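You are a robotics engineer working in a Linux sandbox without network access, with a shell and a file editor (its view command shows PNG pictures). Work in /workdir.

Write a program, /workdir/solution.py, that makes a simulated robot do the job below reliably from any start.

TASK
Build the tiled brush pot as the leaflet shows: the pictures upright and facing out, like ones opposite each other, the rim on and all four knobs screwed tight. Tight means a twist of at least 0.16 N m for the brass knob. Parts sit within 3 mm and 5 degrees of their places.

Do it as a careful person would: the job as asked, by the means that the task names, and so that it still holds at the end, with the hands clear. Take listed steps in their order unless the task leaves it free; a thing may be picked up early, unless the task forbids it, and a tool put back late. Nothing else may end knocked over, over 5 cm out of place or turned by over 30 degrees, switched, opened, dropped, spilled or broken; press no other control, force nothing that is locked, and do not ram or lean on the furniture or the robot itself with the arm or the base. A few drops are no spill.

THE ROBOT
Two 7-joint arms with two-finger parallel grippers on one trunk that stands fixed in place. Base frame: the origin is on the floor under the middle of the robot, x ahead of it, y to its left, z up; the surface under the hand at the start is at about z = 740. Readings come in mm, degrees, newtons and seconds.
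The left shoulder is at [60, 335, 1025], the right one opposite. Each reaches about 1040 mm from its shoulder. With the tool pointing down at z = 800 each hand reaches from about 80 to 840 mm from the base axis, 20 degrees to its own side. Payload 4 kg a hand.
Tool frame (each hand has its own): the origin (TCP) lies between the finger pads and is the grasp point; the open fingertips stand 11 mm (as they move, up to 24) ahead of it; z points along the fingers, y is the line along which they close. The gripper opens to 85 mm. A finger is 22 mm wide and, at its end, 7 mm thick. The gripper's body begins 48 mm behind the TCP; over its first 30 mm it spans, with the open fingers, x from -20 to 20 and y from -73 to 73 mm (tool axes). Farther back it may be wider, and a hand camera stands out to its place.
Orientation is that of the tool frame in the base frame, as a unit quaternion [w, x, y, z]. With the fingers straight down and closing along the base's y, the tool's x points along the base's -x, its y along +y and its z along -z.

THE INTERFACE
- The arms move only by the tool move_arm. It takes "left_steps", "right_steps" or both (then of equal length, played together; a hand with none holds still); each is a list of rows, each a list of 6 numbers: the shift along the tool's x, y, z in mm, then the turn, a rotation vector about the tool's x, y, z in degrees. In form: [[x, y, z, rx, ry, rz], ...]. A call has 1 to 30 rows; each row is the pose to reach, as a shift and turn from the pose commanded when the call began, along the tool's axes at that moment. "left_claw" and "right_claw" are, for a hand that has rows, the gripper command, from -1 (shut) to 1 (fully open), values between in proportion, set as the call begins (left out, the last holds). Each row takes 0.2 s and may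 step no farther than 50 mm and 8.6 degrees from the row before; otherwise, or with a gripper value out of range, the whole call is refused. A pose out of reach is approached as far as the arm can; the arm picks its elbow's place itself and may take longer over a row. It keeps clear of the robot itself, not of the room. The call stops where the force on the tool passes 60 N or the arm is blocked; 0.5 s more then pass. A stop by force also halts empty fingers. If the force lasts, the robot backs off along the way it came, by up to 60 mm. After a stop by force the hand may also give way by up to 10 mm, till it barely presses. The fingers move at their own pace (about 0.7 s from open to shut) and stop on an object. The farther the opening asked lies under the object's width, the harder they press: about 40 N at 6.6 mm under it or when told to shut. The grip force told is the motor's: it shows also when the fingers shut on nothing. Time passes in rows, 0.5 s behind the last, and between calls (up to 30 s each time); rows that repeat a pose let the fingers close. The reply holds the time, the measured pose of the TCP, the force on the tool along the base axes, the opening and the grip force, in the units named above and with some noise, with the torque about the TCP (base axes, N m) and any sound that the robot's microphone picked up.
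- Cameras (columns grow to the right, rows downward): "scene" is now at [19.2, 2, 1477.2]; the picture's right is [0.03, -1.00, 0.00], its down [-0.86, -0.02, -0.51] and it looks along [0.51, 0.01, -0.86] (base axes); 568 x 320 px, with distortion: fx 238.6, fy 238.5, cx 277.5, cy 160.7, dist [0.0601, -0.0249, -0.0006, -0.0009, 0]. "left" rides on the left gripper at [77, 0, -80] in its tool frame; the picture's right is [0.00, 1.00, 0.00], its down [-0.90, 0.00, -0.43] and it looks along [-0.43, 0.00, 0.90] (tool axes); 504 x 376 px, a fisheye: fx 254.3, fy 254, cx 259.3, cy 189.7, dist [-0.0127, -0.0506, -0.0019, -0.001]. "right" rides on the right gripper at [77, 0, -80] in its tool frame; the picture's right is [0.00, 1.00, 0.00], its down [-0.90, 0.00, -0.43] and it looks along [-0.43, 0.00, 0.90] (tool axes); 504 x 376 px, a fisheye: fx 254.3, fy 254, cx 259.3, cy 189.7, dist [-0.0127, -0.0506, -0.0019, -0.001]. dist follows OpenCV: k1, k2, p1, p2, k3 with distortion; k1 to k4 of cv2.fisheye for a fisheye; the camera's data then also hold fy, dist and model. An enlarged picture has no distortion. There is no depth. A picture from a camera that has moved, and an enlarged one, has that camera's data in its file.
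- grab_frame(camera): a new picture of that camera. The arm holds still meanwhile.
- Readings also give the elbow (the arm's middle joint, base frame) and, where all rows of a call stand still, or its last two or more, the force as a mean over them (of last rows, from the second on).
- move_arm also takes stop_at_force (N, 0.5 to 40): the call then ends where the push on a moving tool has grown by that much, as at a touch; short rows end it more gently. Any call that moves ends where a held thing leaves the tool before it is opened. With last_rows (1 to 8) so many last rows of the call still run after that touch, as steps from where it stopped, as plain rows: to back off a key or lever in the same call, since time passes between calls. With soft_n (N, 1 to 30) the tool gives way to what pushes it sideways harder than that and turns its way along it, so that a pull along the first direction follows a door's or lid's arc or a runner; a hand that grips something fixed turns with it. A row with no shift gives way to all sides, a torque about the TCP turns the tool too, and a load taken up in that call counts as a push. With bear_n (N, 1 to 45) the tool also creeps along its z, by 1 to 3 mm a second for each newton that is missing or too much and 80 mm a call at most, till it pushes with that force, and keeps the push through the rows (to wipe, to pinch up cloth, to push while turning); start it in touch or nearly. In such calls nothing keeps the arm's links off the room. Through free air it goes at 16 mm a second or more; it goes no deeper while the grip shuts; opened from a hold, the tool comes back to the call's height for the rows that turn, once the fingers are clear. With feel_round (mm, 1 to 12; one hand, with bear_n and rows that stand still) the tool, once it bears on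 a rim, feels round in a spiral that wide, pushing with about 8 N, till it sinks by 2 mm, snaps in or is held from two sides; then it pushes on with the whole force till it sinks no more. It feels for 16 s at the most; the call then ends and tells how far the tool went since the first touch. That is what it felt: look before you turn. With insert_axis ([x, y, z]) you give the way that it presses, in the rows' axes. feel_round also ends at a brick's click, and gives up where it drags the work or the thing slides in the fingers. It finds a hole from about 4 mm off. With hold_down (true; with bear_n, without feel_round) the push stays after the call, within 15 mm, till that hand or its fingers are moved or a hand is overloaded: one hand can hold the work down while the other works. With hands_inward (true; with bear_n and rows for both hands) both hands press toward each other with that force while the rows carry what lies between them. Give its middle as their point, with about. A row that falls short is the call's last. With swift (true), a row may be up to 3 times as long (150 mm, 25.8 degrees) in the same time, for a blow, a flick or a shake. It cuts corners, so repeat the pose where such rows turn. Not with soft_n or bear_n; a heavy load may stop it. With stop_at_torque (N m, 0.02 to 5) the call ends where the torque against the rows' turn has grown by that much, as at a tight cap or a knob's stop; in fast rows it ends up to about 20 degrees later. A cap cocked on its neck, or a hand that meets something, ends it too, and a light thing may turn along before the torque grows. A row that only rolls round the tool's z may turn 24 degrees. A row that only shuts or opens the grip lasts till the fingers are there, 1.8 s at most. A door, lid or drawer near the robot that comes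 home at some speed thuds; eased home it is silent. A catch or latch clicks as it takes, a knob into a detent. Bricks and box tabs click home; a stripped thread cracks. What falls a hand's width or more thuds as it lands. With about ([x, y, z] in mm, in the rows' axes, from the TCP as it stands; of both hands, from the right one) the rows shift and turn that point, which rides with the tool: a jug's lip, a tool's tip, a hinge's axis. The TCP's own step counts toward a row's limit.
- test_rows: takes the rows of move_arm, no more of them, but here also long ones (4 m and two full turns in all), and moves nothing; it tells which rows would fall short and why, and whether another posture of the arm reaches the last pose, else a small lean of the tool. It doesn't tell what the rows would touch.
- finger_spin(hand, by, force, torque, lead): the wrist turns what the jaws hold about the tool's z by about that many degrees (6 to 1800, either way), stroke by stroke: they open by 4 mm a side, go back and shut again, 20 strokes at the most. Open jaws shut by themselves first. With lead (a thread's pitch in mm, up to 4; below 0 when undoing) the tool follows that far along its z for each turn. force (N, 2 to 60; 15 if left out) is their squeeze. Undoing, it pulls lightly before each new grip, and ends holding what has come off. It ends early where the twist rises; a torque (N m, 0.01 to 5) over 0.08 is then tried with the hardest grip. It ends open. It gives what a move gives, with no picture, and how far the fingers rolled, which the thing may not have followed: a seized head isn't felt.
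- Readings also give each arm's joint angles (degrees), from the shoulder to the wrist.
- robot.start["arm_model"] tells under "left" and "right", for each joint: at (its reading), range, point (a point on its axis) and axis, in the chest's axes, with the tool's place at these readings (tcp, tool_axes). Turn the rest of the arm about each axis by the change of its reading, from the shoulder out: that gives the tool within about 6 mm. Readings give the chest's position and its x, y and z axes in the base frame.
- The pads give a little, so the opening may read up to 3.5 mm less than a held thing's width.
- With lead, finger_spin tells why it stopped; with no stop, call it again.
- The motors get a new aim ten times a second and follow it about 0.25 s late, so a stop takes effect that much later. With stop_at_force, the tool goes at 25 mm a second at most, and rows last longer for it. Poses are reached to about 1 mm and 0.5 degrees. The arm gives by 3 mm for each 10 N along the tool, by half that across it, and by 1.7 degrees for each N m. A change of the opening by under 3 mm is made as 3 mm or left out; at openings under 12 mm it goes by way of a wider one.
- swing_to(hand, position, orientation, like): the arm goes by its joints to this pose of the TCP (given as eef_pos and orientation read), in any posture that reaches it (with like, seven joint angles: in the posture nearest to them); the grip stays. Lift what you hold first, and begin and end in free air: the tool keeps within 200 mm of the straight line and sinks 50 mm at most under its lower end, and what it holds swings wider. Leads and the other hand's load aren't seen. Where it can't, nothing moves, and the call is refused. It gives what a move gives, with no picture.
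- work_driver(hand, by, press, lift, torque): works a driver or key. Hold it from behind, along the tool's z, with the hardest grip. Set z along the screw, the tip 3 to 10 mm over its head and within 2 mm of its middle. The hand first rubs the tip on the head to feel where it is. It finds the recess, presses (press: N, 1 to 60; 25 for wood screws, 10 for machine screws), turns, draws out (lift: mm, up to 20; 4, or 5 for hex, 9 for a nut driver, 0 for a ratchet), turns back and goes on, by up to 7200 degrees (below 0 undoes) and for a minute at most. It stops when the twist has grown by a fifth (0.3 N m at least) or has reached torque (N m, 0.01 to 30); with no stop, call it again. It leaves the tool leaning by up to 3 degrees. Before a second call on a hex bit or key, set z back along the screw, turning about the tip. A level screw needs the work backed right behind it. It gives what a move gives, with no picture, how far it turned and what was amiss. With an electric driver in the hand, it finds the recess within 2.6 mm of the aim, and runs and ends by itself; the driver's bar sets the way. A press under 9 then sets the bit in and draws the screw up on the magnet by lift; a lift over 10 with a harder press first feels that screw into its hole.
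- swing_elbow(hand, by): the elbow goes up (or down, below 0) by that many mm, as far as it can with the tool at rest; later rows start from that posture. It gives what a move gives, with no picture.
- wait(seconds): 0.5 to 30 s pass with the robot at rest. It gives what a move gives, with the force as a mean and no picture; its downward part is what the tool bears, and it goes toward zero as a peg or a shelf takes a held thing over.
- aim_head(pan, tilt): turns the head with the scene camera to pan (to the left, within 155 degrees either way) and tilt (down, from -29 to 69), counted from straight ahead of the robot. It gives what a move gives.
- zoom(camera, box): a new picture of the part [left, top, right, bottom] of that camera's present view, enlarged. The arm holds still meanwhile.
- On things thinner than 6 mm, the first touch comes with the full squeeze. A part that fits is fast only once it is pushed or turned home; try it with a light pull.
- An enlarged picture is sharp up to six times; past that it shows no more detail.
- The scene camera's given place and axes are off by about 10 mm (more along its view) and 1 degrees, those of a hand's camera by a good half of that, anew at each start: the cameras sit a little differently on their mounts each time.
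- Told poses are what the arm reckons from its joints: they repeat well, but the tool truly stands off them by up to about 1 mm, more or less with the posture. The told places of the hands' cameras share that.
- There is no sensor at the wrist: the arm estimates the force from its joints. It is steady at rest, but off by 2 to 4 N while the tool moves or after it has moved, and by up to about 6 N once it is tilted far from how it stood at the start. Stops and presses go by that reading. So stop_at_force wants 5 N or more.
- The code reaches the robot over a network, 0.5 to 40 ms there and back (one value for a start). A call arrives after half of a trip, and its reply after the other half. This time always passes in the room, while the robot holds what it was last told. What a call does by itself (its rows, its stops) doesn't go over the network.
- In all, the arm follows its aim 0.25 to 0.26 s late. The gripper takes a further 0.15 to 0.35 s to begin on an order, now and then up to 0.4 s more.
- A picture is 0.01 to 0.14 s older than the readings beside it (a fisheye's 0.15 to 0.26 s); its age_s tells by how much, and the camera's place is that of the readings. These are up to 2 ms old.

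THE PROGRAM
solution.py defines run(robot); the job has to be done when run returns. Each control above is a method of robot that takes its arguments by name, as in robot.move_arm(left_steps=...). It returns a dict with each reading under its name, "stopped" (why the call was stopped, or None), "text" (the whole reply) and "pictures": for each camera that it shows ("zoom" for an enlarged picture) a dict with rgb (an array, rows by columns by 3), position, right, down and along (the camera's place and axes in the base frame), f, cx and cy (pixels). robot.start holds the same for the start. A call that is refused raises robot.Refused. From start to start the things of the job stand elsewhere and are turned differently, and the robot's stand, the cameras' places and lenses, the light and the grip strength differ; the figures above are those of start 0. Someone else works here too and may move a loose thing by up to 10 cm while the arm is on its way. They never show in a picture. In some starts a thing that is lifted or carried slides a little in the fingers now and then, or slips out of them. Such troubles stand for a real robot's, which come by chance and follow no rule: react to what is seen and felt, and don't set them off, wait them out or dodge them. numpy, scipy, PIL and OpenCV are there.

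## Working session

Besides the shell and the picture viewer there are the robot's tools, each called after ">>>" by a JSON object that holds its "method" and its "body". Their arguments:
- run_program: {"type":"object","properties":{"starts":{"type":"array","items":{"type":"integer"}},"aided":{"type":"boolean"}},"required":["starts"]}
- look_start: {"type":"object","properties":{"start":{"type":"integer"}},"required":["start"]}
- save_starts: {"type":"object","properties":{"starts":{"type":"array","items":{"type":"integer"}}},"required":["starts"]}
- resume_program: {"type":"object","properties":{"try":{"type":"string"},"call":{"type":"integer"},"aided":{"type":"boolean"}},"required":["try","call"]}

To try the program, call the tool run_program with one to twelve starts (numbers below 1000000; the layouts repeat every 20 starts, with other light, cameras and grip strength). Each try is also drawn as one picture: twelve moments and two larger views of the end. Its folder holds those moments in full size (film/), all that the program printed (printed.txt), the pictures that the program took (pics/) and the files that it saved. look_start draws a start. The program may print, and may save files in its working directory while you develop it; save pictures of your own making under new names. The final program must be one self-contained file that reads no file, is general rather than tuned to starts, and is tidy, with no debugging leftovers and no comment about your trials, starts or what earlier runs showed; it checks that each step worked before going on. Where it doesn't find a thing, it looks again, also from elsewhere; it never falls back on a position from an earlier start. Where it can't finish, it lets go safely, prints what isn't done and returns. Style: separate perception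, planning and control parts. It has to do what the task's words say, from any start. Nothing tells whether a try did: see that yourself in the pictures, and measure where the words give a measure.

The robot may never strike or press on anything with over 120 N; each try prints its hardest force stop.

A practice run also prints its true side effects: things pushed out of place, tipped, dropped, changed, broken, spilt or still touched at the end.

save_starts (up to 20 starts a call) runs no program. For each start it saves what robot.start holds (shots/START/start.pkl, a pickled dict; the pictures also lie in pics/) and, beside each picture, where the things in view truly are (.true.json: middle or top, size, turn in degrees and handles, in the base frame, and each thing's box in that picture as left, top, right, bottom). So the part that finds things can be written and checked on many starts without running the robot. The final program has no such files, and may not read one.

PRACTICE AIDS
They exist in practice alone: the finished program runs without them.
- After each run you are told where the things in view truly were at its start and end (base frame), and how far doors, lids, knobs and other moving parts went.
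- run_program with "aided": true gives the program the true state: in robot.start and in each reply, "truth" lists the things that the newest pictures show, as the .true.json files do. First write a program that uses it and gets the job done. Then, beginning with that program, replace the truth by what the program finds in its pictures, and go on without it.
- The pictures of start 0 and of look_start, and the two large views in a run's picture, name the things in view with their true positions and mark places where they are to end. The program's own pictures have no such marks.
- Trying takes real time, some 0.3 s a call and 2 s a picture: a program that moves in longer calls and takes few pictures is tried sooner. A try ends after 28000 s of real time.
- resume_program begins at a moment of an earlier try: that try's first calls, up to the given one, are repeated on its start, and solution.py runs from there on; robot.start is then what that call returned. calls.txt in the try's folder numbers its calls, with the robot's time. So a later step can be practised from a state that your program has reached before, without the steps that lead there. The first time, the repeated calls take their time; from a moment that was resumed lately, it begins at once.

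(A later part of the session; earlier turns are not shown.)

View /workdir/m.png

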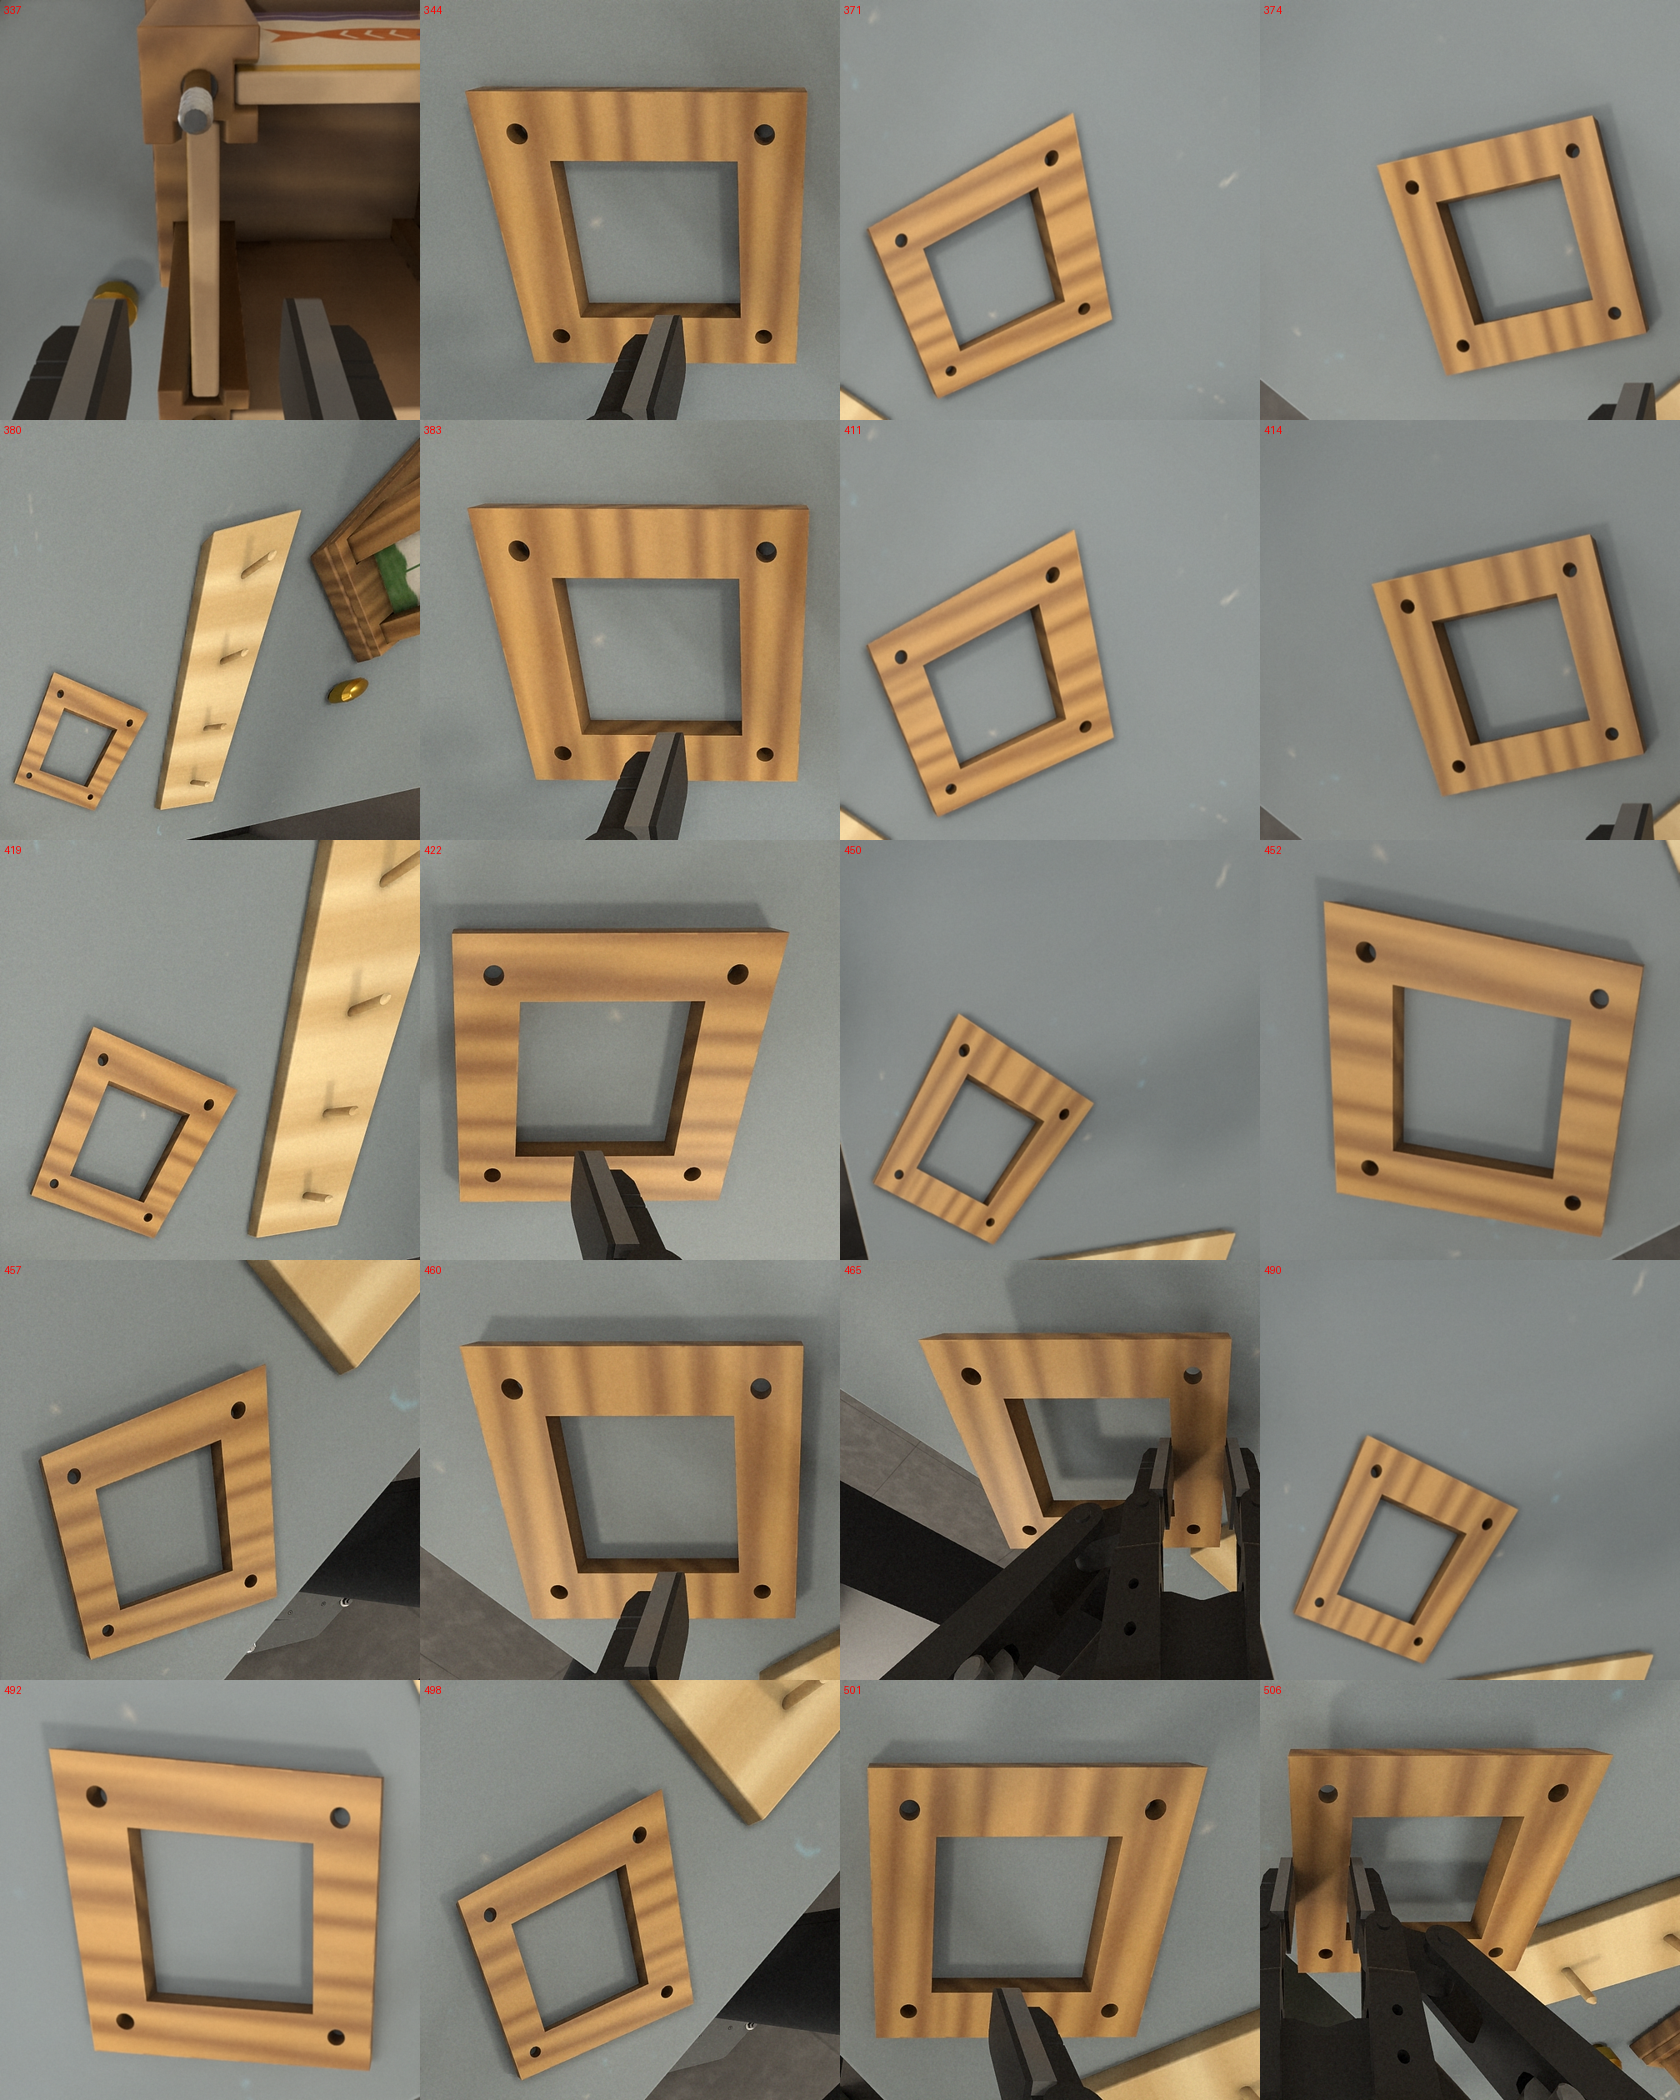

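```bash
cd /workdir && sed -n 1,330p src/job.py
```

```text
# ======================================================================================
# The job, 1: keeping track of the table
# ======================================================================================

KIT = {'post': 4, 'tile': 4, 'rim': 1, 'knob': 4}
HOLDERS = {'stand': 'post', 'rack': 'tile'}
SURVEY_BOX = [110, 0, 410, 270]


class Bench:
    """The two arms and what they have seen of the table."""

    def __init__(self, robot):
        link = Link(robot)
        self.arms = {hand: Arm(link, hand) for hand in SIDES}
        self.calibrated = set()
        self.active = None
        self.surveys = 0
        self.base = None
        self.mounted = {}  # by kind and place; posed in the frame of the pot's base
        self.fixtures, self.loose = [], []
        self.leads = []  # parts as they were last seen, before they went missing

    @property
    def pot(self):
        if self.base is None:
            return []
        return [self.base, *(part.at(self.base.pose @ part.pose) for part in self.mounted.values())]

    def surroundings(self, without=None):
        return [part for part in self.fixtures + self.loose if part is not without]

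    def things(self, without=None):
        return self.surroundings(without) + self.pot

    def missing(self, kind):
        """How many parts of a kind are neither in the pot, nor in a hand, nor seen on the table."""
        known = [*self.mounted.values(), *self.loose, *(arm.load for arm in self.arms.values() if arm.load)]
        return KIT[kind] - sum(part.kind == kind for part in known)

    def free_places(self, kind):
        return [place for place in range(KIT[kind]) if (kind, place) not in self.mounted]

    def go(self, arm, goal, still=2):
        """Move one arm through free air, with the other one out of the way."""
        for other in self.arms.values():
            if not other.load and (other is not arm or other.is_contorted or other.is_stuck):
                self.park(other)
        self.active = arm.hand
        arm.travel(goal, Solids(self.things()), still)

    def park(self, arm):
        goal = rest_pose(arm.hand)
        if arm.is_contorted or arm.is_stuck:
            arm.glide(within_reach(arm.hand, at_height(arm.pose, CRUISE_Z)))
            arm.is_stuck = False
            if arm.pose[2, 3] > CRUISE_Z - 80:
                arm.swing(goal)
        if arm.miss(goal)[0] > 10:
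            arm.travel(goal, Solids(self.things()), still=0)
            if arm.is_askew:
                arm.swing(goal)

    def survey(self, arm, tools):
        views = []
        for tool in tools:
            self.go(arm, tool)
            views.append(arm.snap(SURVEY_BOX, arm.occluders()))
        return views

    def take_stock(self):
        """Look over the whole table, see what is still where it was, and search for the rest."""
        attempt, self.surveys = self.surveys, self.surveys + 1
        views = {hand: self.survey(self.arms[hand], survey_poses(hand, attempt))
                 for hand in sorted(SIDES, key=lambda hand: hand != self.active)}
        every_view = sum(views.values(), [])
        self.find_pot(every_view)
        self.find_fixtures(every_view)
        for hand in reversed(views):
            if hand not in self.calibrated:
                self.calibrate(self.arms[hand], views[hand])
        for holder in self.fixtures:
            if holder.kind in HOLDERS:
                holder.pose = fitted(holder, every_view, ON_TABLE, self.things(without=holder))[1].pose
        for part in list(self.loose):
            if fitted(part, every_view, NEARLY, self.things(without=part))[0] < 0.2:
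                self.lose_track_of(part)
        if attempt == 0:
            for kind in ('rim', 'knob'):
                self.loose += self.lying_flat(kind, every_view)
        for holder in self.fixtures:
            if holder.kind in HOLDERS:
                self.inspect(holder, HOLDERS[holder.kind])
        for kind in KIT:
            self.search(kind, every_view)

    def find_pot(self, views):
        if self.mounted and self.follow_pot(views):
            return
        base = TableMap(views).take('base')
        if base is None:
            raise Mishap('the base of the pot is not to be seen')
        quarters = round((yaw_of(self.base.pose) - yaw_of(base.pose)) / 90) if self.base else 0
        self.base = base.at(base.pose @ upright(0, 0, 0, 90 * quarters))
        if len(self.calibrated) == len(self.arms):
            self.follow_pot(views)

    def follow_pot(self, views):
        """Bring the pot's place up to date; tells whether the views show it near where it was."""
        whole = match_near_first(self.pot, views, (UNMOVED, ON_TABLE), self.surroundings())
        base, *mounted = (part.at(whole.motion @ part.pose) for part in self.pot)
        alone = match([base], views, UNMOVED, self.surroundings() + mounted)
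        if not whole.found and (whole.support < 0.12 or alone.support < 0.28):
            return False
        self.base.pose = alone.motion @ base.pose if alone.found else base.pose
        return True

    def find_fixtures(self, views):
        """The holders and the leaflet; one that the table's map does not show is taken to be where it was."""
        table = TableMap(views).without([self.base])
        found = {part.kind: part for part in self.fixtures}
        for kind in HOLDERS:
            known = found.get(kind)
            if known and match([known], views, UNMOVED, self.things(without=known)).found:
                table.without([known])
            else:
                found[kind] = table.take(kind) or known
        table.take('rim')
        found['leaflet'] = table.take_leaflet() or found.get('leaflet')
        self.fixtures = list(filter(None, found.values()))

    def calibrate(self, arm, earlier_views):
        """Learn how the hand's camera sits on its mount, by viewing the base from all round."""
        views = []
        for tool in circling_poses(arm.hand, self.base):
            self.go(arm, tool)
            views.append(arm.look_at([self.base], 18))
        result = calibration(views, self.base, self.surroundings())
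        if result is None:
            raise Mishap('the views of the base do not agree')
        arm.lens.error, self.base.pose = result
        self.calibrated.add(arm.hand)
        for view in earlier_views:
            view.camera = view.camera @ arm.lens.error

    def lying_flat(self, kind, views):
        """The rim or the knobs that the table's map shows besides the known things, as if they were upright."""
        table = TableMap(views, self.things()).without(self.things())
        rims = [table.take('rim')] if self.missing('rim') else []
        parts = {'rim': rims, 'knob': table.take_knobs(self.missing('knob'))}.get(kind, [])
        return [fitted(part, views, ON_TABLE, self.things())[1] for part in parts if part]

    def inspect(self, holder, kind):
        """Find out what stands in a holder, looking from its near end and, if need be, from its far end."""
        row = [Part(kind, holder.pose @ upright(0, y, HOLDER_TOP)) for y in HOLDER_PLACES]
        for eye in sorted(transform(holder.pose, [(0, -150, 330), (0, 150, 330)]), key=lambda eye: eye[0]):
            unknown = [place for place in row if all(flat_distance(place.pose, part.pose) > 15 for part in self.loose)]
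            if not unknown or not self.missing(kind):
                return
            arm, tool = viewpoint(self.arms.values(), eye, np.concatenate([place.corners for place in unknown]), self.active)[1]
            self.go(arm, tool)
            for place in unknown:
                if self.missing(kind):
                    others = [holder, *(other for other in row if other is not place)]
                    self.loose += filter(None, [identify(place, arm.look_at([place], 8), others)])

    def lose_track_of(self, part):
        self.loose = [other for other in self.loose if other is not part]
        self.leads = [part, *self.leads[:3]]

    def search(self, kind, views):
        """Find the missing parts of a kind: where they were last seen, in the pot, or wherever they have fallen."""
        leads = [part for part in self.leads if part.kind == kind]

        def strays(some_views):
            return [guess for guess in guess_strays(kind, some_views, self.things()) if not self.is_known(guess)]

        def round_last_place():
            arm = min(self.arms.values(), key=lambda arm: np.linalg.norm(leads[0].middle - shoulder(arm.hand)))
            return strays(self.survey(arm, glancing_poses(arm.hand, leads[0].middle)) + views[::2]) + leads

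        sources = [lambda: still_there(leads, views, self.things()),
                   lambda: guess_seated(kind, self.free_places(kind), self.base, views, self.things()),
                   lambda: strays(views)[:4] + self.lying_flat(kind, views),
                   lambda: round_last_place()[:5] if leads else []]
        for source in sources:
            for guess in source() if self.missing(kind) else ():
                if self.missing(kind) and not self.is_known(guess):
                    self.examine(guess)

    def is_known(self, part):
        """Whether something that is known already fills the part's place."""
        known = self.loose + self.pot[1:]
        solids, alike = Solids(known), [other.middle for other in known if other.kind == part.kind]
        overlaps = solids.clearance(part.middle[None]) < 0 or solids.clearance(part.skin) < -4
        return overlaps or any(np.linalg.norm(part.middle - one) < 14 for one in alike)

    def examine(self, guess):
        """Look closely from several sides and take note of the part that is there; tells whether there is one."""
        views = []
        for arm, tool in close_viewpoints(self.arms.values(), guess, self.active, self.things()):
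            self.go(arm, tool)
            views.append(arm.look_at([guess], 15))
        part = recognise(guess, views, self.things())
        if part is None or self.is_known(part):
            return False
        place, seat = seat_of(part, self.base) or (None, None)
        if place in self.free_places(part.kind) and (part.picture or part.kind != 'tile'):
            self.mounted[part.kind, place] = part.at(seat)
        else:
            self.loose.append(part)
        return True


# ======================================================================================
# The job, 2: building the pot
# ======================================================================================

TOUCH = 6.0
SEATED = {'post': 2.2, 'tile': 9.0, 'rim': 6.0, 'knob': 2.2}  # how near its seat a part has to come to rest
SUNK = {'post': 7.0, 'tile': 7.0, 'rim': 7.0, 'knob': 3.0}
NUDGES = [(0, 0, 0), (1.2, 0, 0), (-1.2, 0, 0), (0, 1.2, 1), (0, -1.2, -1)]  # along the tool's x and y, and in yaw
THREAD = 360 * (ROD_TIP - KNOB_SINK - RIM_SEAT - RIM_HEIGHT)  # degrees that take a knob down to the rim, at 1 mm pitch
FREE_TURNING = 6 * STROKE  # a knob surely runs freely this far
TIGHT = 0.16  # N m, as the task asks
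SNUG = 0.2  # N m
KNOB_FLATS = 8  # as the fingers feel them
LAST_TWISTS = (0.21, 0.26, 0.3)  # N m
LIGHT_GRIP, HARDEST_GRIP = 15.0, 60.0  # N
MOST_STEPS = 90
MOST_SETBACKS = 6
SETBACKS = (Mishap, ValueError, cv2.error)  # the last two come of pictures that show too little to reckon with


@dataclass
class Screwing:
    """How far a knob has come on its rod."""
    turned: float = 0.0
    run_down: bool = False
    snug: bool = False
    twist: float = 0.0  # N m, the most that it has borne


class Builder:
    def __init__(self, robot):
        self.bench = Bench(robot)
        self.knobs = [Screwing() for _ in range(4)]
        self.setbacks = 0  # since the pot last grew
        self.pulls = 0
        self.random = np.random.default_rng(0)

    def whim(self):
        """A little chance in the costs of plans, so that one that has failed is not tried over and over."""
        return self.random.uniform(0, 2.0 * max(self.setbacks - 1, 0))

    def steps_left(self):
        """What the leaflet still asks for, in its order: each entry is a kind, a picture and the places open to it."""
        mounted, free = self.bench.mounted, self.bench.free_places
        pictures = {place: part.picture for (kind, place), part in mounted.items() if kind == 'tile'}
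        fish_sides = {(place + (picture == 'flower')) % 2 for place, picture in pictures.items()} or {0, 1}
        steps = [('post', None, free('post')),
                 ('tile', 'fish', [place for place in free('tile') if place % 2 in fish_sides]),
                 ('tile', 'flower', [place for place in free('tile') if place % 2 not in fish_sides or len(fish_sides) == 2]),
                 ('rim', None, free('rim')),
                 ('twist', None, [place for kind, place in mounted if kind == 'knob' and self.knobs[place].twist < TIGHT]),
                 ('knob', None, free('knob'))]
        return [step for step in steps if step[2]]

    def build(self):
        """Work through the steps, looking anew after each mishap, till they are done or nothing helps."""
        in_doubt = True
        for _ in range(MOST_STEPS):
            if not self.steps_left() or self.setbacks > MOST_SETBACKS:
                return
            try:
                if in_doubt:
                    self.free_hands()
                    self.bench.take_stock()
                    in_doubt = self.draw_base_nearer()
                else:
                    self.do_step(*self.steps_left()[0])
            except SETBACKS as mishap:
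                print(f'Looking again: {mishap}.')
                self.setbacks += 1
                in_doubt = True

    def free_hands(self):
        """Put down what is held, and take the fingers off whatever else they are on."""
        for arm in self.bench.arms.values():
            if arm.load:
                self.put_down(arm)
            elif arm.lost:
                self.bench.lose_track_of(arm.lost)
            if arm.reading('grip_force') > 5:
                arm.set_opening(arm.opening + FINGER_ROOM)
            arm.lost = None

    def draw_base_nearer(self):
        """Draw the bare base by one of its rods if another is barely in reach; tells whether that was done."""
        bench = self.bench
        is_far = not bench.mounted and screwing_stretch(bench.base) > EASY_STRETCH
        plan = plan_pull(bench.base, Solids(bench.surroundings())) if is_far and self.pulls < 2 else None
        if plan is None:
            return False
        hand, grip, shift = plan
        arm, self.pulls = bench.arms[hand], self.pulls + 1
        arm.set_opening(24)
        bench.go(arm, raised(grip, 40))
        if not arm.feel_to(grip, 8.0, 5.0):
            arm.set_opening(0)
            arm.glide(shifted(grip, shift), step=3.0, stop_at_force=20.0)
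            arm.set_opening(24)
        arm.glide(raised(arm.pose, 40), step=10.0)
        return True

    def do_step(self, kind, picture, places):
        bench = self.bench
        if kind == 'twist':
            self.screw(places[0])
            return
        parts = [part for part in bench.loose if part.kind == kind and part.picture in (picture, None)]
        if not parts:
            raise Mishap(f'no {picture or kind} part is to be seen')
        ready = [part for part in parts if tilt_of(part.pose) < 5 and part.picture == picture]
        if any(self.set_right(part) for part in parts if part not in ready):
            return
        in_the_way = [part for part in ready if flat_distance(part.pose, bench.base.pose) < 85]
        if not any(self.bring(some, places) for some in (in_the_way, ready) if some):
```

```bash
cd /workdir && sed -n 330,607p src/job.py
```

```text
        if not any(self.bring(some, places) for some in (in_the_way, ready) if some):
            raise Mishap(f'no {kind} can be brought to the pot')

    def bring(self, parts, places):
        """Mount one of the upright parts, or else move one to a better spot; tells whether there is a way to."""
        bench = self.bench
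        plans = [plan_transfer(parts, place, bench.base, bench.things(), bench.active, self.whim) for place in places]
        plans = [plan for plan in plans if plan[1]]
        if not plans:
            return any(self.set_right(part) for part in parts)
        transfer = max(plans, key=lambda plan: plan[0])[1]
        if self.pick(transfer):
            self.mount(bench.arms[transfer.hand], transfer.place, transfer.seat)
        return True

    def pick(self, transfer):
        """Take a part; tells False if a close look shows it so different that the plan must be made anew."""
        bench, arm, part = self.bench, self.bench.arms[transfer.hand], transfer.part
        handling = HANDLING[part.kind]
        arm.set_opening(handling.opening)
        bench.go(arm, raised(part.pose @ transfer.grasp, handling.look_from))
        seen = locate(part, arm.look_at([part], 12), bench.things(without=part))
        if seen is None:
            bench.lose_track_of(part)
            raise Mishap(f'the {part.kind} is not where it was')
        turned, part.pose = abs(yaw_of(inverse(part.pose) @ seen)) > 20, seen
        goal = part.pose @ transfer.grasp
        if turned or np.isinf(strain(arm.hand, goal)):
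            return False
        arm.glide(raised(goal, handling.look_from - 15))
        bench.lose_track_of(part)
        arm.take(part, transfer.grasp, handling.width)
        arm.glide(raised(arm.pose, handling.lift), step=12.0, still=2)
        arm.check_load()
        return True

    def hover(self, arm, seat):
        """The tool's pose that holds its load well above a seat."""
        return raised(self.bench.base.pose @ seat @ inverse(arm.load.pose), HANDLING[arm.load.kind].hover)

    def carry_low(self, arm, seat):
        """Bring the held part near the pot at a height from which a fall does no harm."""
        beside = pose_beside_pot(arm, self.hover(arm, seat), self.bench.base, Solids(self.bench.things()))
        if beside is not None:
            self.bench.go(arm, beside, still=0)

    def sight(self, arm, seat):
        """Go near the seat and look at the pot and at the held part."""
        bench = self.bench
        for _ in range(3):
            bench.go(arm, sighting_pose(arm, self.hover(arm, seat), bench.base))
            if bench.follow_pot([arm.look_at(bench.pot, 10)]):
                arm.check_load()
                return
            bench.find_pot(bench.survey(arm, glancing_poses(arm.hand, arm.pose[:3, 3])))
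        raise Mishap('the pot is not to be made out')

    def mount(self, arm, place, seat):
        """Put the held part in its seat, let go and see that it is there."""
        bench, part = self.bench, arm.load
        handling = HANDLING[part.kind]
        self.carry_low(arm, seat)
        series = [[nudge] for nudge in NUDGES] if part.kind == 'tile' else [NUDGES]
        for attempt, nudges in enumerate([NUDGES[:1], *series]):
            self.sight(arm, seat)
            if attempt and part.kind == 'tile' and arm.load_has_turned():
                raise Mishap('the tile has turned in the fingers')
            hover = self.hover(arm, seat)
            arm.glide(hover)
            if self.lower(arm, bench.base.pose @ seat, nudges):
                break
            arm.glide(hover, step=12.0)
        else:
            raise Mishap(f'the {part.kind} does not go into its seat')
        arm.release(handling.opening)
        placed = part.at(bench.base.pose @ seat)
        if part.kind == 'knob':
            self.knobs[place] = Screwing()
        else:
            arm.glide(raised(arm.pose, handling.look_from), still=2)
            clearness, seen = fitted(placed, [arm.look_at([placed], 10)], IN_HOLDER, bench.things())
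            if clearness < 0.25 or seat_of(seen, bench.base) is None:
                self.find_again(placed)
                return
        bench.mounted[part.kind, place] = part.at(seat)
        arm.lost, self.setbacks = None, 0

    def find_again(self, part):
        if not self.bench.examine(part):
            raise Mishap(f'the {part.kind} is not where it was put')

    @staticmethod
    def lower(arm, seat, nudges):
        """Lower the held part into a seat, trying a little aside where it catches; tells whether it got home."""
        kind = arm.load.kind
        handling = HANDLING[kind]
        height = handling.entry + 3
        for x, y, yaw in nudges:
            aside = turn([0, 0, tool_yaw(arm.pose)]) @ (-x, y, 0)
            aim = shifted(seat, aside) @ upright(0, 0, 0, yaw * (kind != 'knob'))
            if not Builder.descend(arm, aim, height):
                arm.glide(raised(aim, handling.hover) @ inverse(arm.load.pose), step=12.0)
                return False
            gap = arm.carried()[0].pose[2, 3] - seat[2, 3]
            if gap > SEATED[kind]:
                arm.check_load()
                gap = arm.carried()[0].pose[2, 3] - seat[2, 3]
            if gap < SEATED[kind]:
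                return gap > -SUNK[kind]
            height = gap + 4
            arm.glide(raised(arm.pose, 5), step=10.0)
        return False

    @staticmethod
    def descend(arm, seat, height):
        """Take the held part from a height over a seat down to its first touch; tells whether there was one."""
        goal, foot = seat @ inverse(arm.load.pose), arm.load.pose[:3, 3]
        if arm.load.kind == 'tile':
            over, dipped, pushed, level, entered = groove_entry(arm.hand, arm.load, seat)
            arm.home_in(over, foot)
            if arm.feel_to(dipped, TOUCH, 2.0):
                return True
            arm.glide(pushed, step=2.0)
            arm.glide(level, step=2.0)
            stages = [(entered, 2.0)]
        else:
            arm.home_in(raised(goal, height), foot)
            stages = [(raised(goal, height - 10), 2.0)] if height > 10 else []
        if height > 21:
            stages.append((raised(goal, 10), 5.0))
        return any(arm.feel_to(tool, TOUCH, step) for tool, step in [*stages, (raised(goal, -8), 2.0)])

    def set_right(self, part):
        """Take a part from where it is and put it down so that it is easier to use; tells whether there is a way to."""
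        bench = self.bench
        for arm in bench.arms.values():
            bench.park(arm)
        for plan in itertools.islice(plan_regrips(part, bench.things(without=part), self.whim), 20):
            arm, pick, put = bench.arms[plan.hand], part.pose @ plan.grasp, plan.rest @ plan.grasp
            ready = backed(pick, APPROACH)
            if arm.can_reach([at_height(ready, CRUISE_Z), ready, pick, raised(pick, 100), raised(put, 100), put]):
                break
        else:
            return False
        arm.set_opening(plan.width + FINGER_ROOM)
        bench.go(arm, ready)
        bench.lose_track_of(part)
        clearness, part = fitted(part, [arm.look_at([part], 12)], NEARLY, bench.things())
        if clearness < 0.2:
            raise Mishap(f'the {part.kind} is not where it was')
        arm.glide(backed(part.pose @ plan.grasp, APPROACH - 10))
        arm.take(part, plan.grasp, plan.width)
        arm.glide(raised(arm.pose, 20), step=8.0, still=2)
        self.put_down(arm)
        return True

    def put_down(self, arm):
        """Stand or lay the held part on a free spot, and look how it has come to rest."""
        bench, opening = self.bench, arm.opening + FINGER_ROOM
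        arm.check_load()
        rests = plan_rests(arm.hand, arm.pose, arm.load, round(arm.opening), free_spots(bench.things()), Solids(bench.things()))
        for _, rest in itertools.islice(rests, 20):
            put = rest @ inverse(arm.load.pose)
            if arm.can_reach([raised(arm.pose, 100), raised(put, 100), put]):
                break
        else:
            rest = rest_as_held(arm.hand, arm.carried()[0], free_spots(bench.things()))
        bench.go(arm, raised(rest @ inverse(arm.load.pose), 40))
        seen = arm.check_load()
        put = rest @ inverse(arm.load.pose)
        arm.glide(raised(put, 10 if seen else 40), step=10.0)
        arm.feel_to(raised(put, -10), TOUCH, 2.0)
        arm.glide(raised(arm.pose, 0.5))
        arm.release(opening)
        arm.glide(backed(arm.pose, APPROACH), step=10.0)
        bench.loose.append(arm.lost)
        bench.go(arm, within_reach(arm.hand, tool_pose(at_height(arm.pose, 980)[:3, 3], tool_yaw(arm.pose))))
        part, arm.lost = arm.lost, None
        bench.lose_track_of(part)
        self.find_again(part)

    def screw(self, place):
        """Take a knob one stage further: down its rod, on till it is snug, or through its last twists."""
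        arm, start, end, pot_has_turned = self.reach_knob(place)
        knob = self.knobs[place]
        if not knob.run_down:
            self.run_down(arm, knob, start, end)
        elif not knob.snug and not (pot_has_turned and knob.turned > THREAD):
            self.spin_down(arm, knob)
        else:
            knob.twist = self.tighten(arm)
            knob.snug = knob.twist >= TIGHT
            self.setbacks = 0 if knob.snug else self.setbacks + 1
        arm.set_opening(HANDLING['knob'].opening)
        arm.glide(within_reach(arm.hand, raised(arm.pose, HANDLING['knob'].look_from), EASY_STRETCH))

    def reach_knob(self, place):
        """Look at a knob on its rod and set the open fingers beside it.

        Gives the arm, the ends of its stroke, and whether the pot has turned since it was last seen.
        """
        bench, handling = self.bench, HANDLING['knob']
        held = bench.mounted['knob', place]
        held.pose = at_height(held.pose, ROD_TIP - KNOB_SINK - min(self.knobs[place].turned, THREAD) / 360)
        knob = held.at(bench.base.pose @ held.pose)
        arm = plan_screwing(bench.arms.values(), knob, bench.active)
        if arm is None:
            raise Mishap('neither arm reaches the knob')
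        arm.set_opening(handling.opening)
        bench.go(arm, within_reach(arm.hand, raised(screwing_poses(arm.hand, knob)[0], handling.look_from), EASY_STRETCH))
        before = bench.base.pose
        if not bench.follow_pot([arm.look_at(bench.pot, 10)]):
            raise Mishap('the pot is not where it was')
        knob = held.at(bench.base.pose @ held.pose)
        if locate(knob, arm.look_at([knob], 10), (), (ON_ROD,)) is None:
            del bench.mounted['knob', place]
            bench.lose_track_of(knob)
            raise Mishap('the knob is not on its rod')
        start, end = screwing_poses(arm.hand, knob)
        arm.glide(raised(start, 15))
        arm.home_in(start, np.zeros(3))
        if arm.miss(start)[0] > 4:
            raise Mishap('the fingers do not get beside the knob')
        return arm, start, end, difference(before, bench.base.pose)[1] > 4

    @staticmethod
    def run_down(arm, knob, start, end):
        """Long strokes of the wrist, for as long as the knob is sure to turn freely."""
        before = knob.turned
        while not knob.run_down:
            arm.set_opening(0)
            goal, left, stalls = raised(end, (before - knob.turned - STROKE) / 360), STROKE, 0
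            while left > 20 and stalls < 2:
                yaw = arm.yaw
                arm.roll(goal, -left, stop_at_torque=0.3)
                left -= yaw - arm.yaw
                knob.turned += yaw - arm.yaw
                stalls = stalls + 1 if yaw - arm.yaw < 15 else 0
            knob.run_down = stalls == 2 or knob.turned > FREE_TURNING - 60
            arm.set_opening(HANDLING['knob'].opening)
            if not knob.run_down:
                arm.roll(raised(start, (before - knob.turned) / 360), STROKE - left)
                arm.home_in(raised(start, (before - knob.turned) / 360), np.zeros(3))

    @staticmethod
    def spin_down(arm, knob):
        """Short strokes, shorter still towards the rim, till the twist has risen in several of them running."""
        if knob.turned > THREAD + 4 * 360:
            raise Mishap('the knob does not come tight')
        risen, far_enough = 0, max(THREAD + 30, knob.turned + 30)
        while risen or knob.turned < far_enough:
            rolled, reached = arm.spin(120 if knob.turned < THREAD - 270 and not risen else 15, SNUG, LIGHT_GRIP)
            knob.turned += rolled if reached else max(rolled, 5)
            risen = risen + 1 if reached else 0
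            if risen == (2 if knob.turned > THREAD - 100 else 4):
                knob.snug = True
                return

    @staticmethod
    def tighten(arm):
        """Turn a snug knob by its flats, ever harder, till the grip or the pot gives; tells what twist it bore."""
        if abs(arm.find_flats(KNOB_FLATS) - HANDLING['knob'].width) > 2:
            raise Mishap('the fingers did not shut on the knob')
        return max(itertools.takewhile(lambda torque: arm.spin(12, torque, HARDEST_GRIP)[1], LAST_TWISTS), default=0.0)


def run(robot):
    builder = Builder(robot)
    builder.build()
    for finish in (builder.free_hands, *(functools.partial(builder.bench.park, arm) for arm in builder.bench.arms.values())):
        with contextlib.suppress(*SETBACKS):
            finish()
    if not builder.steps_left():
        print(f'The pot is built; its knobs bore twists of {[knob.twist for knob in builder.knobs]} N m.')
    for kind, picture, places in builder.steps_left():
        count = min(len(places), 2) if picture else len(places)
        name = f'{picture} tile' if picture else kind
        print(f'Not done: {count} knob(s) not tight.' if kind == 'twist' else f'Not done: {count} {name}(s) not in place.')
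```

```bash
cd /workdir && cat src/control.py
```

```text
# ======================================================================================
# Control: moving one arm, gripping and taking pictures
# ======================================================================================

ROWS_PER_CALL = 28
ROW_SWING = 7.4
ROW_ROLL = 12.0


class Mishap(Exception):
    """A step did not go as planned; the table has to be looked at anew."""


class Refusal(Mishap):
    """The robot would not take a call, and nothing has moved."""


class Link:
    """The robot and its newest readings."""

    def __init__(self, robot):
        self.robot = robot
        self.readings = robot.start

    def call(self, name, **arguments):
        try:
            reply = getattr(self.robot, name)(**arguments)
        except self.robot.Refused as refusal:
            raise Refusal(f'{name} was refused: {refusal}') from refusal
        if 'left_eef_pos' in reply:
            self.readings = reply
        return reply


class Arm:
    def __init__(self, link, hand):
        self.link, self.hand = link, hand
        self.lens = Lens(link.readings['pictures'][hand], self.pose)
        self.load = None  # the held part, posed in the tool frame
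        self.gripped = None  # the same, as it was before any sliding
        self.lost = None  # where the last part was let go of or lost
        self.is_stuck = False  # its last move through free air fell short

    def reading(self, name):
        return self.link.readings[f'{self.hand}_{name}']

    @property
    def pose(self):
        w, x, y, z = self.reading('orientation')
        return pose(self.reading('eef_pos'), Rotation.from_quat([x, y, z, w]).as_matrix())

    @property
    def yaw(self):
        return wound_yaw(self.hand, self.pose, 180 - self.reading('joint angles')[6])

    @property
    def opening(self):
        return self.reading('grip_width')

    def gripper(self, tool=None):
        return Part('gripper', self.pose if tool is None else tool, gripper_shape(round(self.opening)))

    def carried(self, tool=None):
        """The held part in the base frame, as a list of one or none."""
        return [self.load.at((self.pose if tool is None else tool) @ self.load.pose)] if self.load else []

    def occluders(self, tool=None):
        return [self.gripper(tool), *self.carried(tool)]

    @property
    def body(self):
        """The gripper and its load, in the tool frame."""
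        return Solids(self.occluders(np.eye(4)))

    def rows(self, poses):
        steps = [inverse(self.pose) @ tool for tool in poses]
        return {f'{self.hand}_steps': [[float(value) for value in np.r_[step[:3, 3], turn_vector(step)]] for step in steps]}

    def send(self, poses, **options):
        """One call through the poses; tells why it was stopped, if it was."""
        stopped = self.link.call('move_arm', **self.rows(poses), **options)['stopped']
        if self.load and (self.opening < 2.5 or 'left the tool' in (stopped or '')):
            kind = self.load.kind
            self.release(HANDLING[kind].opening)
            raise Mishap(f'the {kind} slipped out of the fingers')
        return stopped

    def can_reach(self, goals):
        """Whether the joints would let the arm go through the poses in turn."""
        poses, yaw = [self.pose], self.yaw
        for goal in goals:
            goal_yaw = wound_yaw(self.hand, goal, winding(self.hand, goal))
            poses += rows_along([poses[-1], *line(poses[-1], yaw, goal, goal_yaw)], 200.0, 60.0)
            yaw = goal_yaw
        try:
            return 'every row is in reach' in self.link.call('test_rows', **self.rows(poses[1:]))['text']
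        except Refusal:
            return False

    def follow(self, path, step, still=0, **options):
        """Go along closely spaced poses, in as many calls as that takes."""
        rows = rows_along([self.pose, *path], step, ROW_SWING)
        size = int(np.ceil(len(rows) / np.ceil(len(rows) / ROWS_PER_CALL)))
        for first in range(0, len(rows), size):
            pause = rows[-1:] * still if first + size >= len(rows) else []
            stopped = self.send(rows[first:first + size] + pause, **options)
            if stopped:
                return stopped
        return None

    def glide(self, goal, step=20.0, still=0, **options):
        """A straight move."""
        path = line(self.pose, self.yaw, goal, self.yaw + wrap(tool_yaw(goal) - self.yaw), step / 4)
        return self.follow(path, step, still, **options)

    def feel_to(self, goal, force, step):
        """A slow straight move that ends at a touch; tells whether there was one.

        The force reading drifts as the arm moves, so a touch counts only if the tool then gets no farther.
        """
        for _ in range(6):
            before = self.pose
            if not self.glide(goal, step, stop_at_force=force):
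                return False
            if self.miss(before)[0] < 1.5:
                break
            step = 2.0 if self.reading('force')[2] > force / 2 else step
            if self.reading('force')[2] > 2 * force:
                break
        return True

    def miss(self, goal):
        return difference(goal, self.pose)

    def travel(self, goal, solids, still=2):
        """A move through free air, over whatever is in the way."""
        stretches = route(self.hand, self.pose, self.yaw, goal, self.body, solids, 32 if self.load else 20)
        if stretches is None:
            raise Mishap(f'there is no clear way for the {self.hand} arm')
        for stretch in stretches:
            sinks = self.pose[2, 3] - stretch[-1][2, 3] > 2 * flat_distance(self.pose, stretch[-1])
            stopped = self.follow(stretch, 25.0 if sinks else 42.0, still if stretch is stretches[-1] else 0)
            distance, angle = self.miss(stretch[-1])
            self.is_stuck = bool(stopped) or distance > 8 or angle > 4
            if self.is_stuck:
                raise Mishap(f'the {self.hand} arm did not arrive: {stopped or "out of reach"}')

    def home_in(self, goal, point):
        """Come down on a pose till a point that rides with the tool is right over its place."""
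        for _ in range(4):
            self.glide(goal, step=10.0)
            if np.linalg.norm((transform(self.pose, point) - transform(goal, point))[:2]) < 0.5:
                return

    def set_opening(self, width):
        if abs(width - self.opening) > 3:
            self.send([self.pose], **{f'{self.hand}_claw': float(np.clip(width / 42.5 - 1, -1, 1))})

    def take(self, part, grasp, width):
        """Come in along the fingers from just short of a grasp and shut them on the part."""
        goal, opening = part.pose @ grasp, self.opening
        if self.feel_to(goal, 8.0, 5.0) and self.miss(goal)[0] > 3:
            self.glide(backed(goal, APPROACH))
            raise Mishap(f'the fingers met something on the way to the {part.kind}')
        self.set_opening(0)
        if abs(self.opening - width) > 2:
            self.set_opening(opening)
            self.glide(backed(goal, APPROACH))
            raise Mishap(f'the fingers did not shut on the {part.kind}')
        self.load = self.gripped = part.at(centred_in_fingers(inverse(self.pose) @ part.pose, grasp))

    def release(self, width):
        self.lost, self.load = self.carried()[0], None
        self.set_opening(width)

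    def roll(self, goal, degrees, **options):
        """Turn about the tool's own axis, by about that much, while drifting to the goal."""
        path = line(self.pose, self.yaw, goal, self.yaw + degrees + wrap(tool_yaw(goal) - self.yaw - degrees))
        return self.send(rows_along([self.pose, *path], 10.0, ROW_ROLL), **options)

    def spin(self, degrees, torque, squeeze):
        """Let the wrist turn what is between the fingers; tells how far it rolled and whether it reached the torque."""
        reply = self.link.call('finger_spin', hand=self.hand, by=degrees, torque=torque, force=squeeze, lead=1.0)
        return reply['fingers rolled'], 'torque' in (reply['stopped'] or '')

    def find_flats(self, sides):
        """Try the grip at several turns of the wrist and stop just short of where it is narrowest; tells its mean width."""
        start, opening = self.pose, self.opening
        angles, widths = np.linspace(0, 360 / sides, 6, endpoint=False), []
        for angle in angles:
            self.glide(start @ upright(0, 0, 0, angle))
            self.set_opening(0)
            widths.append(self.opening)
            self.set_opening(opening)
        narrowest = np.angle(-np.exp(1j * sides * np.radians(angles)) @ widths, deg=True) % 360 / sides
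        self.glide(start @ upright(0, 0, 0, narrowest - 2.5), still=1)
        return np.mean(widths)

    @property
    def is_contorted(self):
        joints = self.reading('joint angles')
        return abs(joints[0]) > 105 or joints[1] < -5 or abs(joints[2]) > 125 or abs(joints[4]) > 120 or joints[5] < 0

    @property
    def is_askew(self):
        """Whether the elbow has drifted from its place over the line from shoulder to wrist."""
        joints = self.reading('joint angles')
        return joints[1] < 0 or abs(joints[2]) > 45

    def swing(self, goal):
        """Go by the joints to a pose in free air, arriving with the elbow up; stay if that cannot be done."""
        x, y, z, w = Rotation.from_matrix(goal[:3, :3]).as_quat()
        heading = -SIDES[self.hand] * bearing(wrist_offset(self.hand, goal))
        like = [heading, 20, 0, 90, 0, 70, 180 - winding(self.hand, goal)]
        with contextlib.suppress(Refusal):
            self.link.call('swing_to', hand=self.hand, position=goal[:3, 3].tolist(),
                           orientation=[float(value) for value in (w, x, y, z)], like=[float(value) for value in like])

    def snap(self, box, occluders):
        return self.lens.view(self.link.call('zoom', camera=self.hand, box=box)['pictures']['zoom'], occluders)

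    def picture_of(self, parts, margin, occluders):
        points = np.concatenate([transform(part.pose, part.shape.points) for part in parts])
        seen = self.lens.sees(self.pose, points, occluders)
        return self.snap(self.lens.box_around(self.pose, points[seen] if seen.any() else points, margin), occluders)

    def look_at(self, parts, margin):
        """An enlarged picture of what the gripper and its load leave in sight of the parts."""
        return self.picture_of(parts, margin, self.occluders())

    def spot_load(self, pivots, slides, slack):
        """The held part as a picture shows it, or None; it may have turned between the pads and slid down."""
        turned = [self.pose @ pose(rotation=turn([0, pivot, 0])) @ self.gripped.pose for pivot in pivots]
        guesses = self.carried() + [self.load.at(raised(one, -slide)) for one in turned for slide in slides]
        fingers = Part('gripper', self.pose, fingers_shape(self.opening))
        seen = match_held(guesses, slack, self.picture_of(guesses, 10, [fingers]), self.pose)
        return self.load.at(inverse(self.pose) @ seen.motion @ guesses[0].pose) if seen.found else None

    def check_load(self):
        """See how far the held part has slid; tells whether it was made out.

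        A tile shows only its edge, which is easily taken for things behind it, so it is allowed little leeway.
        """
        kind = self.load.kind
        seen = self.spot_load([0], np.arange(0, HANDLING[kind].slide, 5), IN_FINGERS if kind == 'tile' else SLIPPED)
        self.load = seen or self.load
        return seen is not None

    def load_has_turned(self):
        """Whether a touch has turned the held part between the pads; if so, its pose is brought roughly up to date."""
        seen = self.spot_load(range(-24, 25, 8), range(-22, 23, 11), SLIPPED)
        if seen is None or difference(seen.pose, self.load.pose)[1] < 3:
            return False
        self.load = self.gripped = seen
        return True
```

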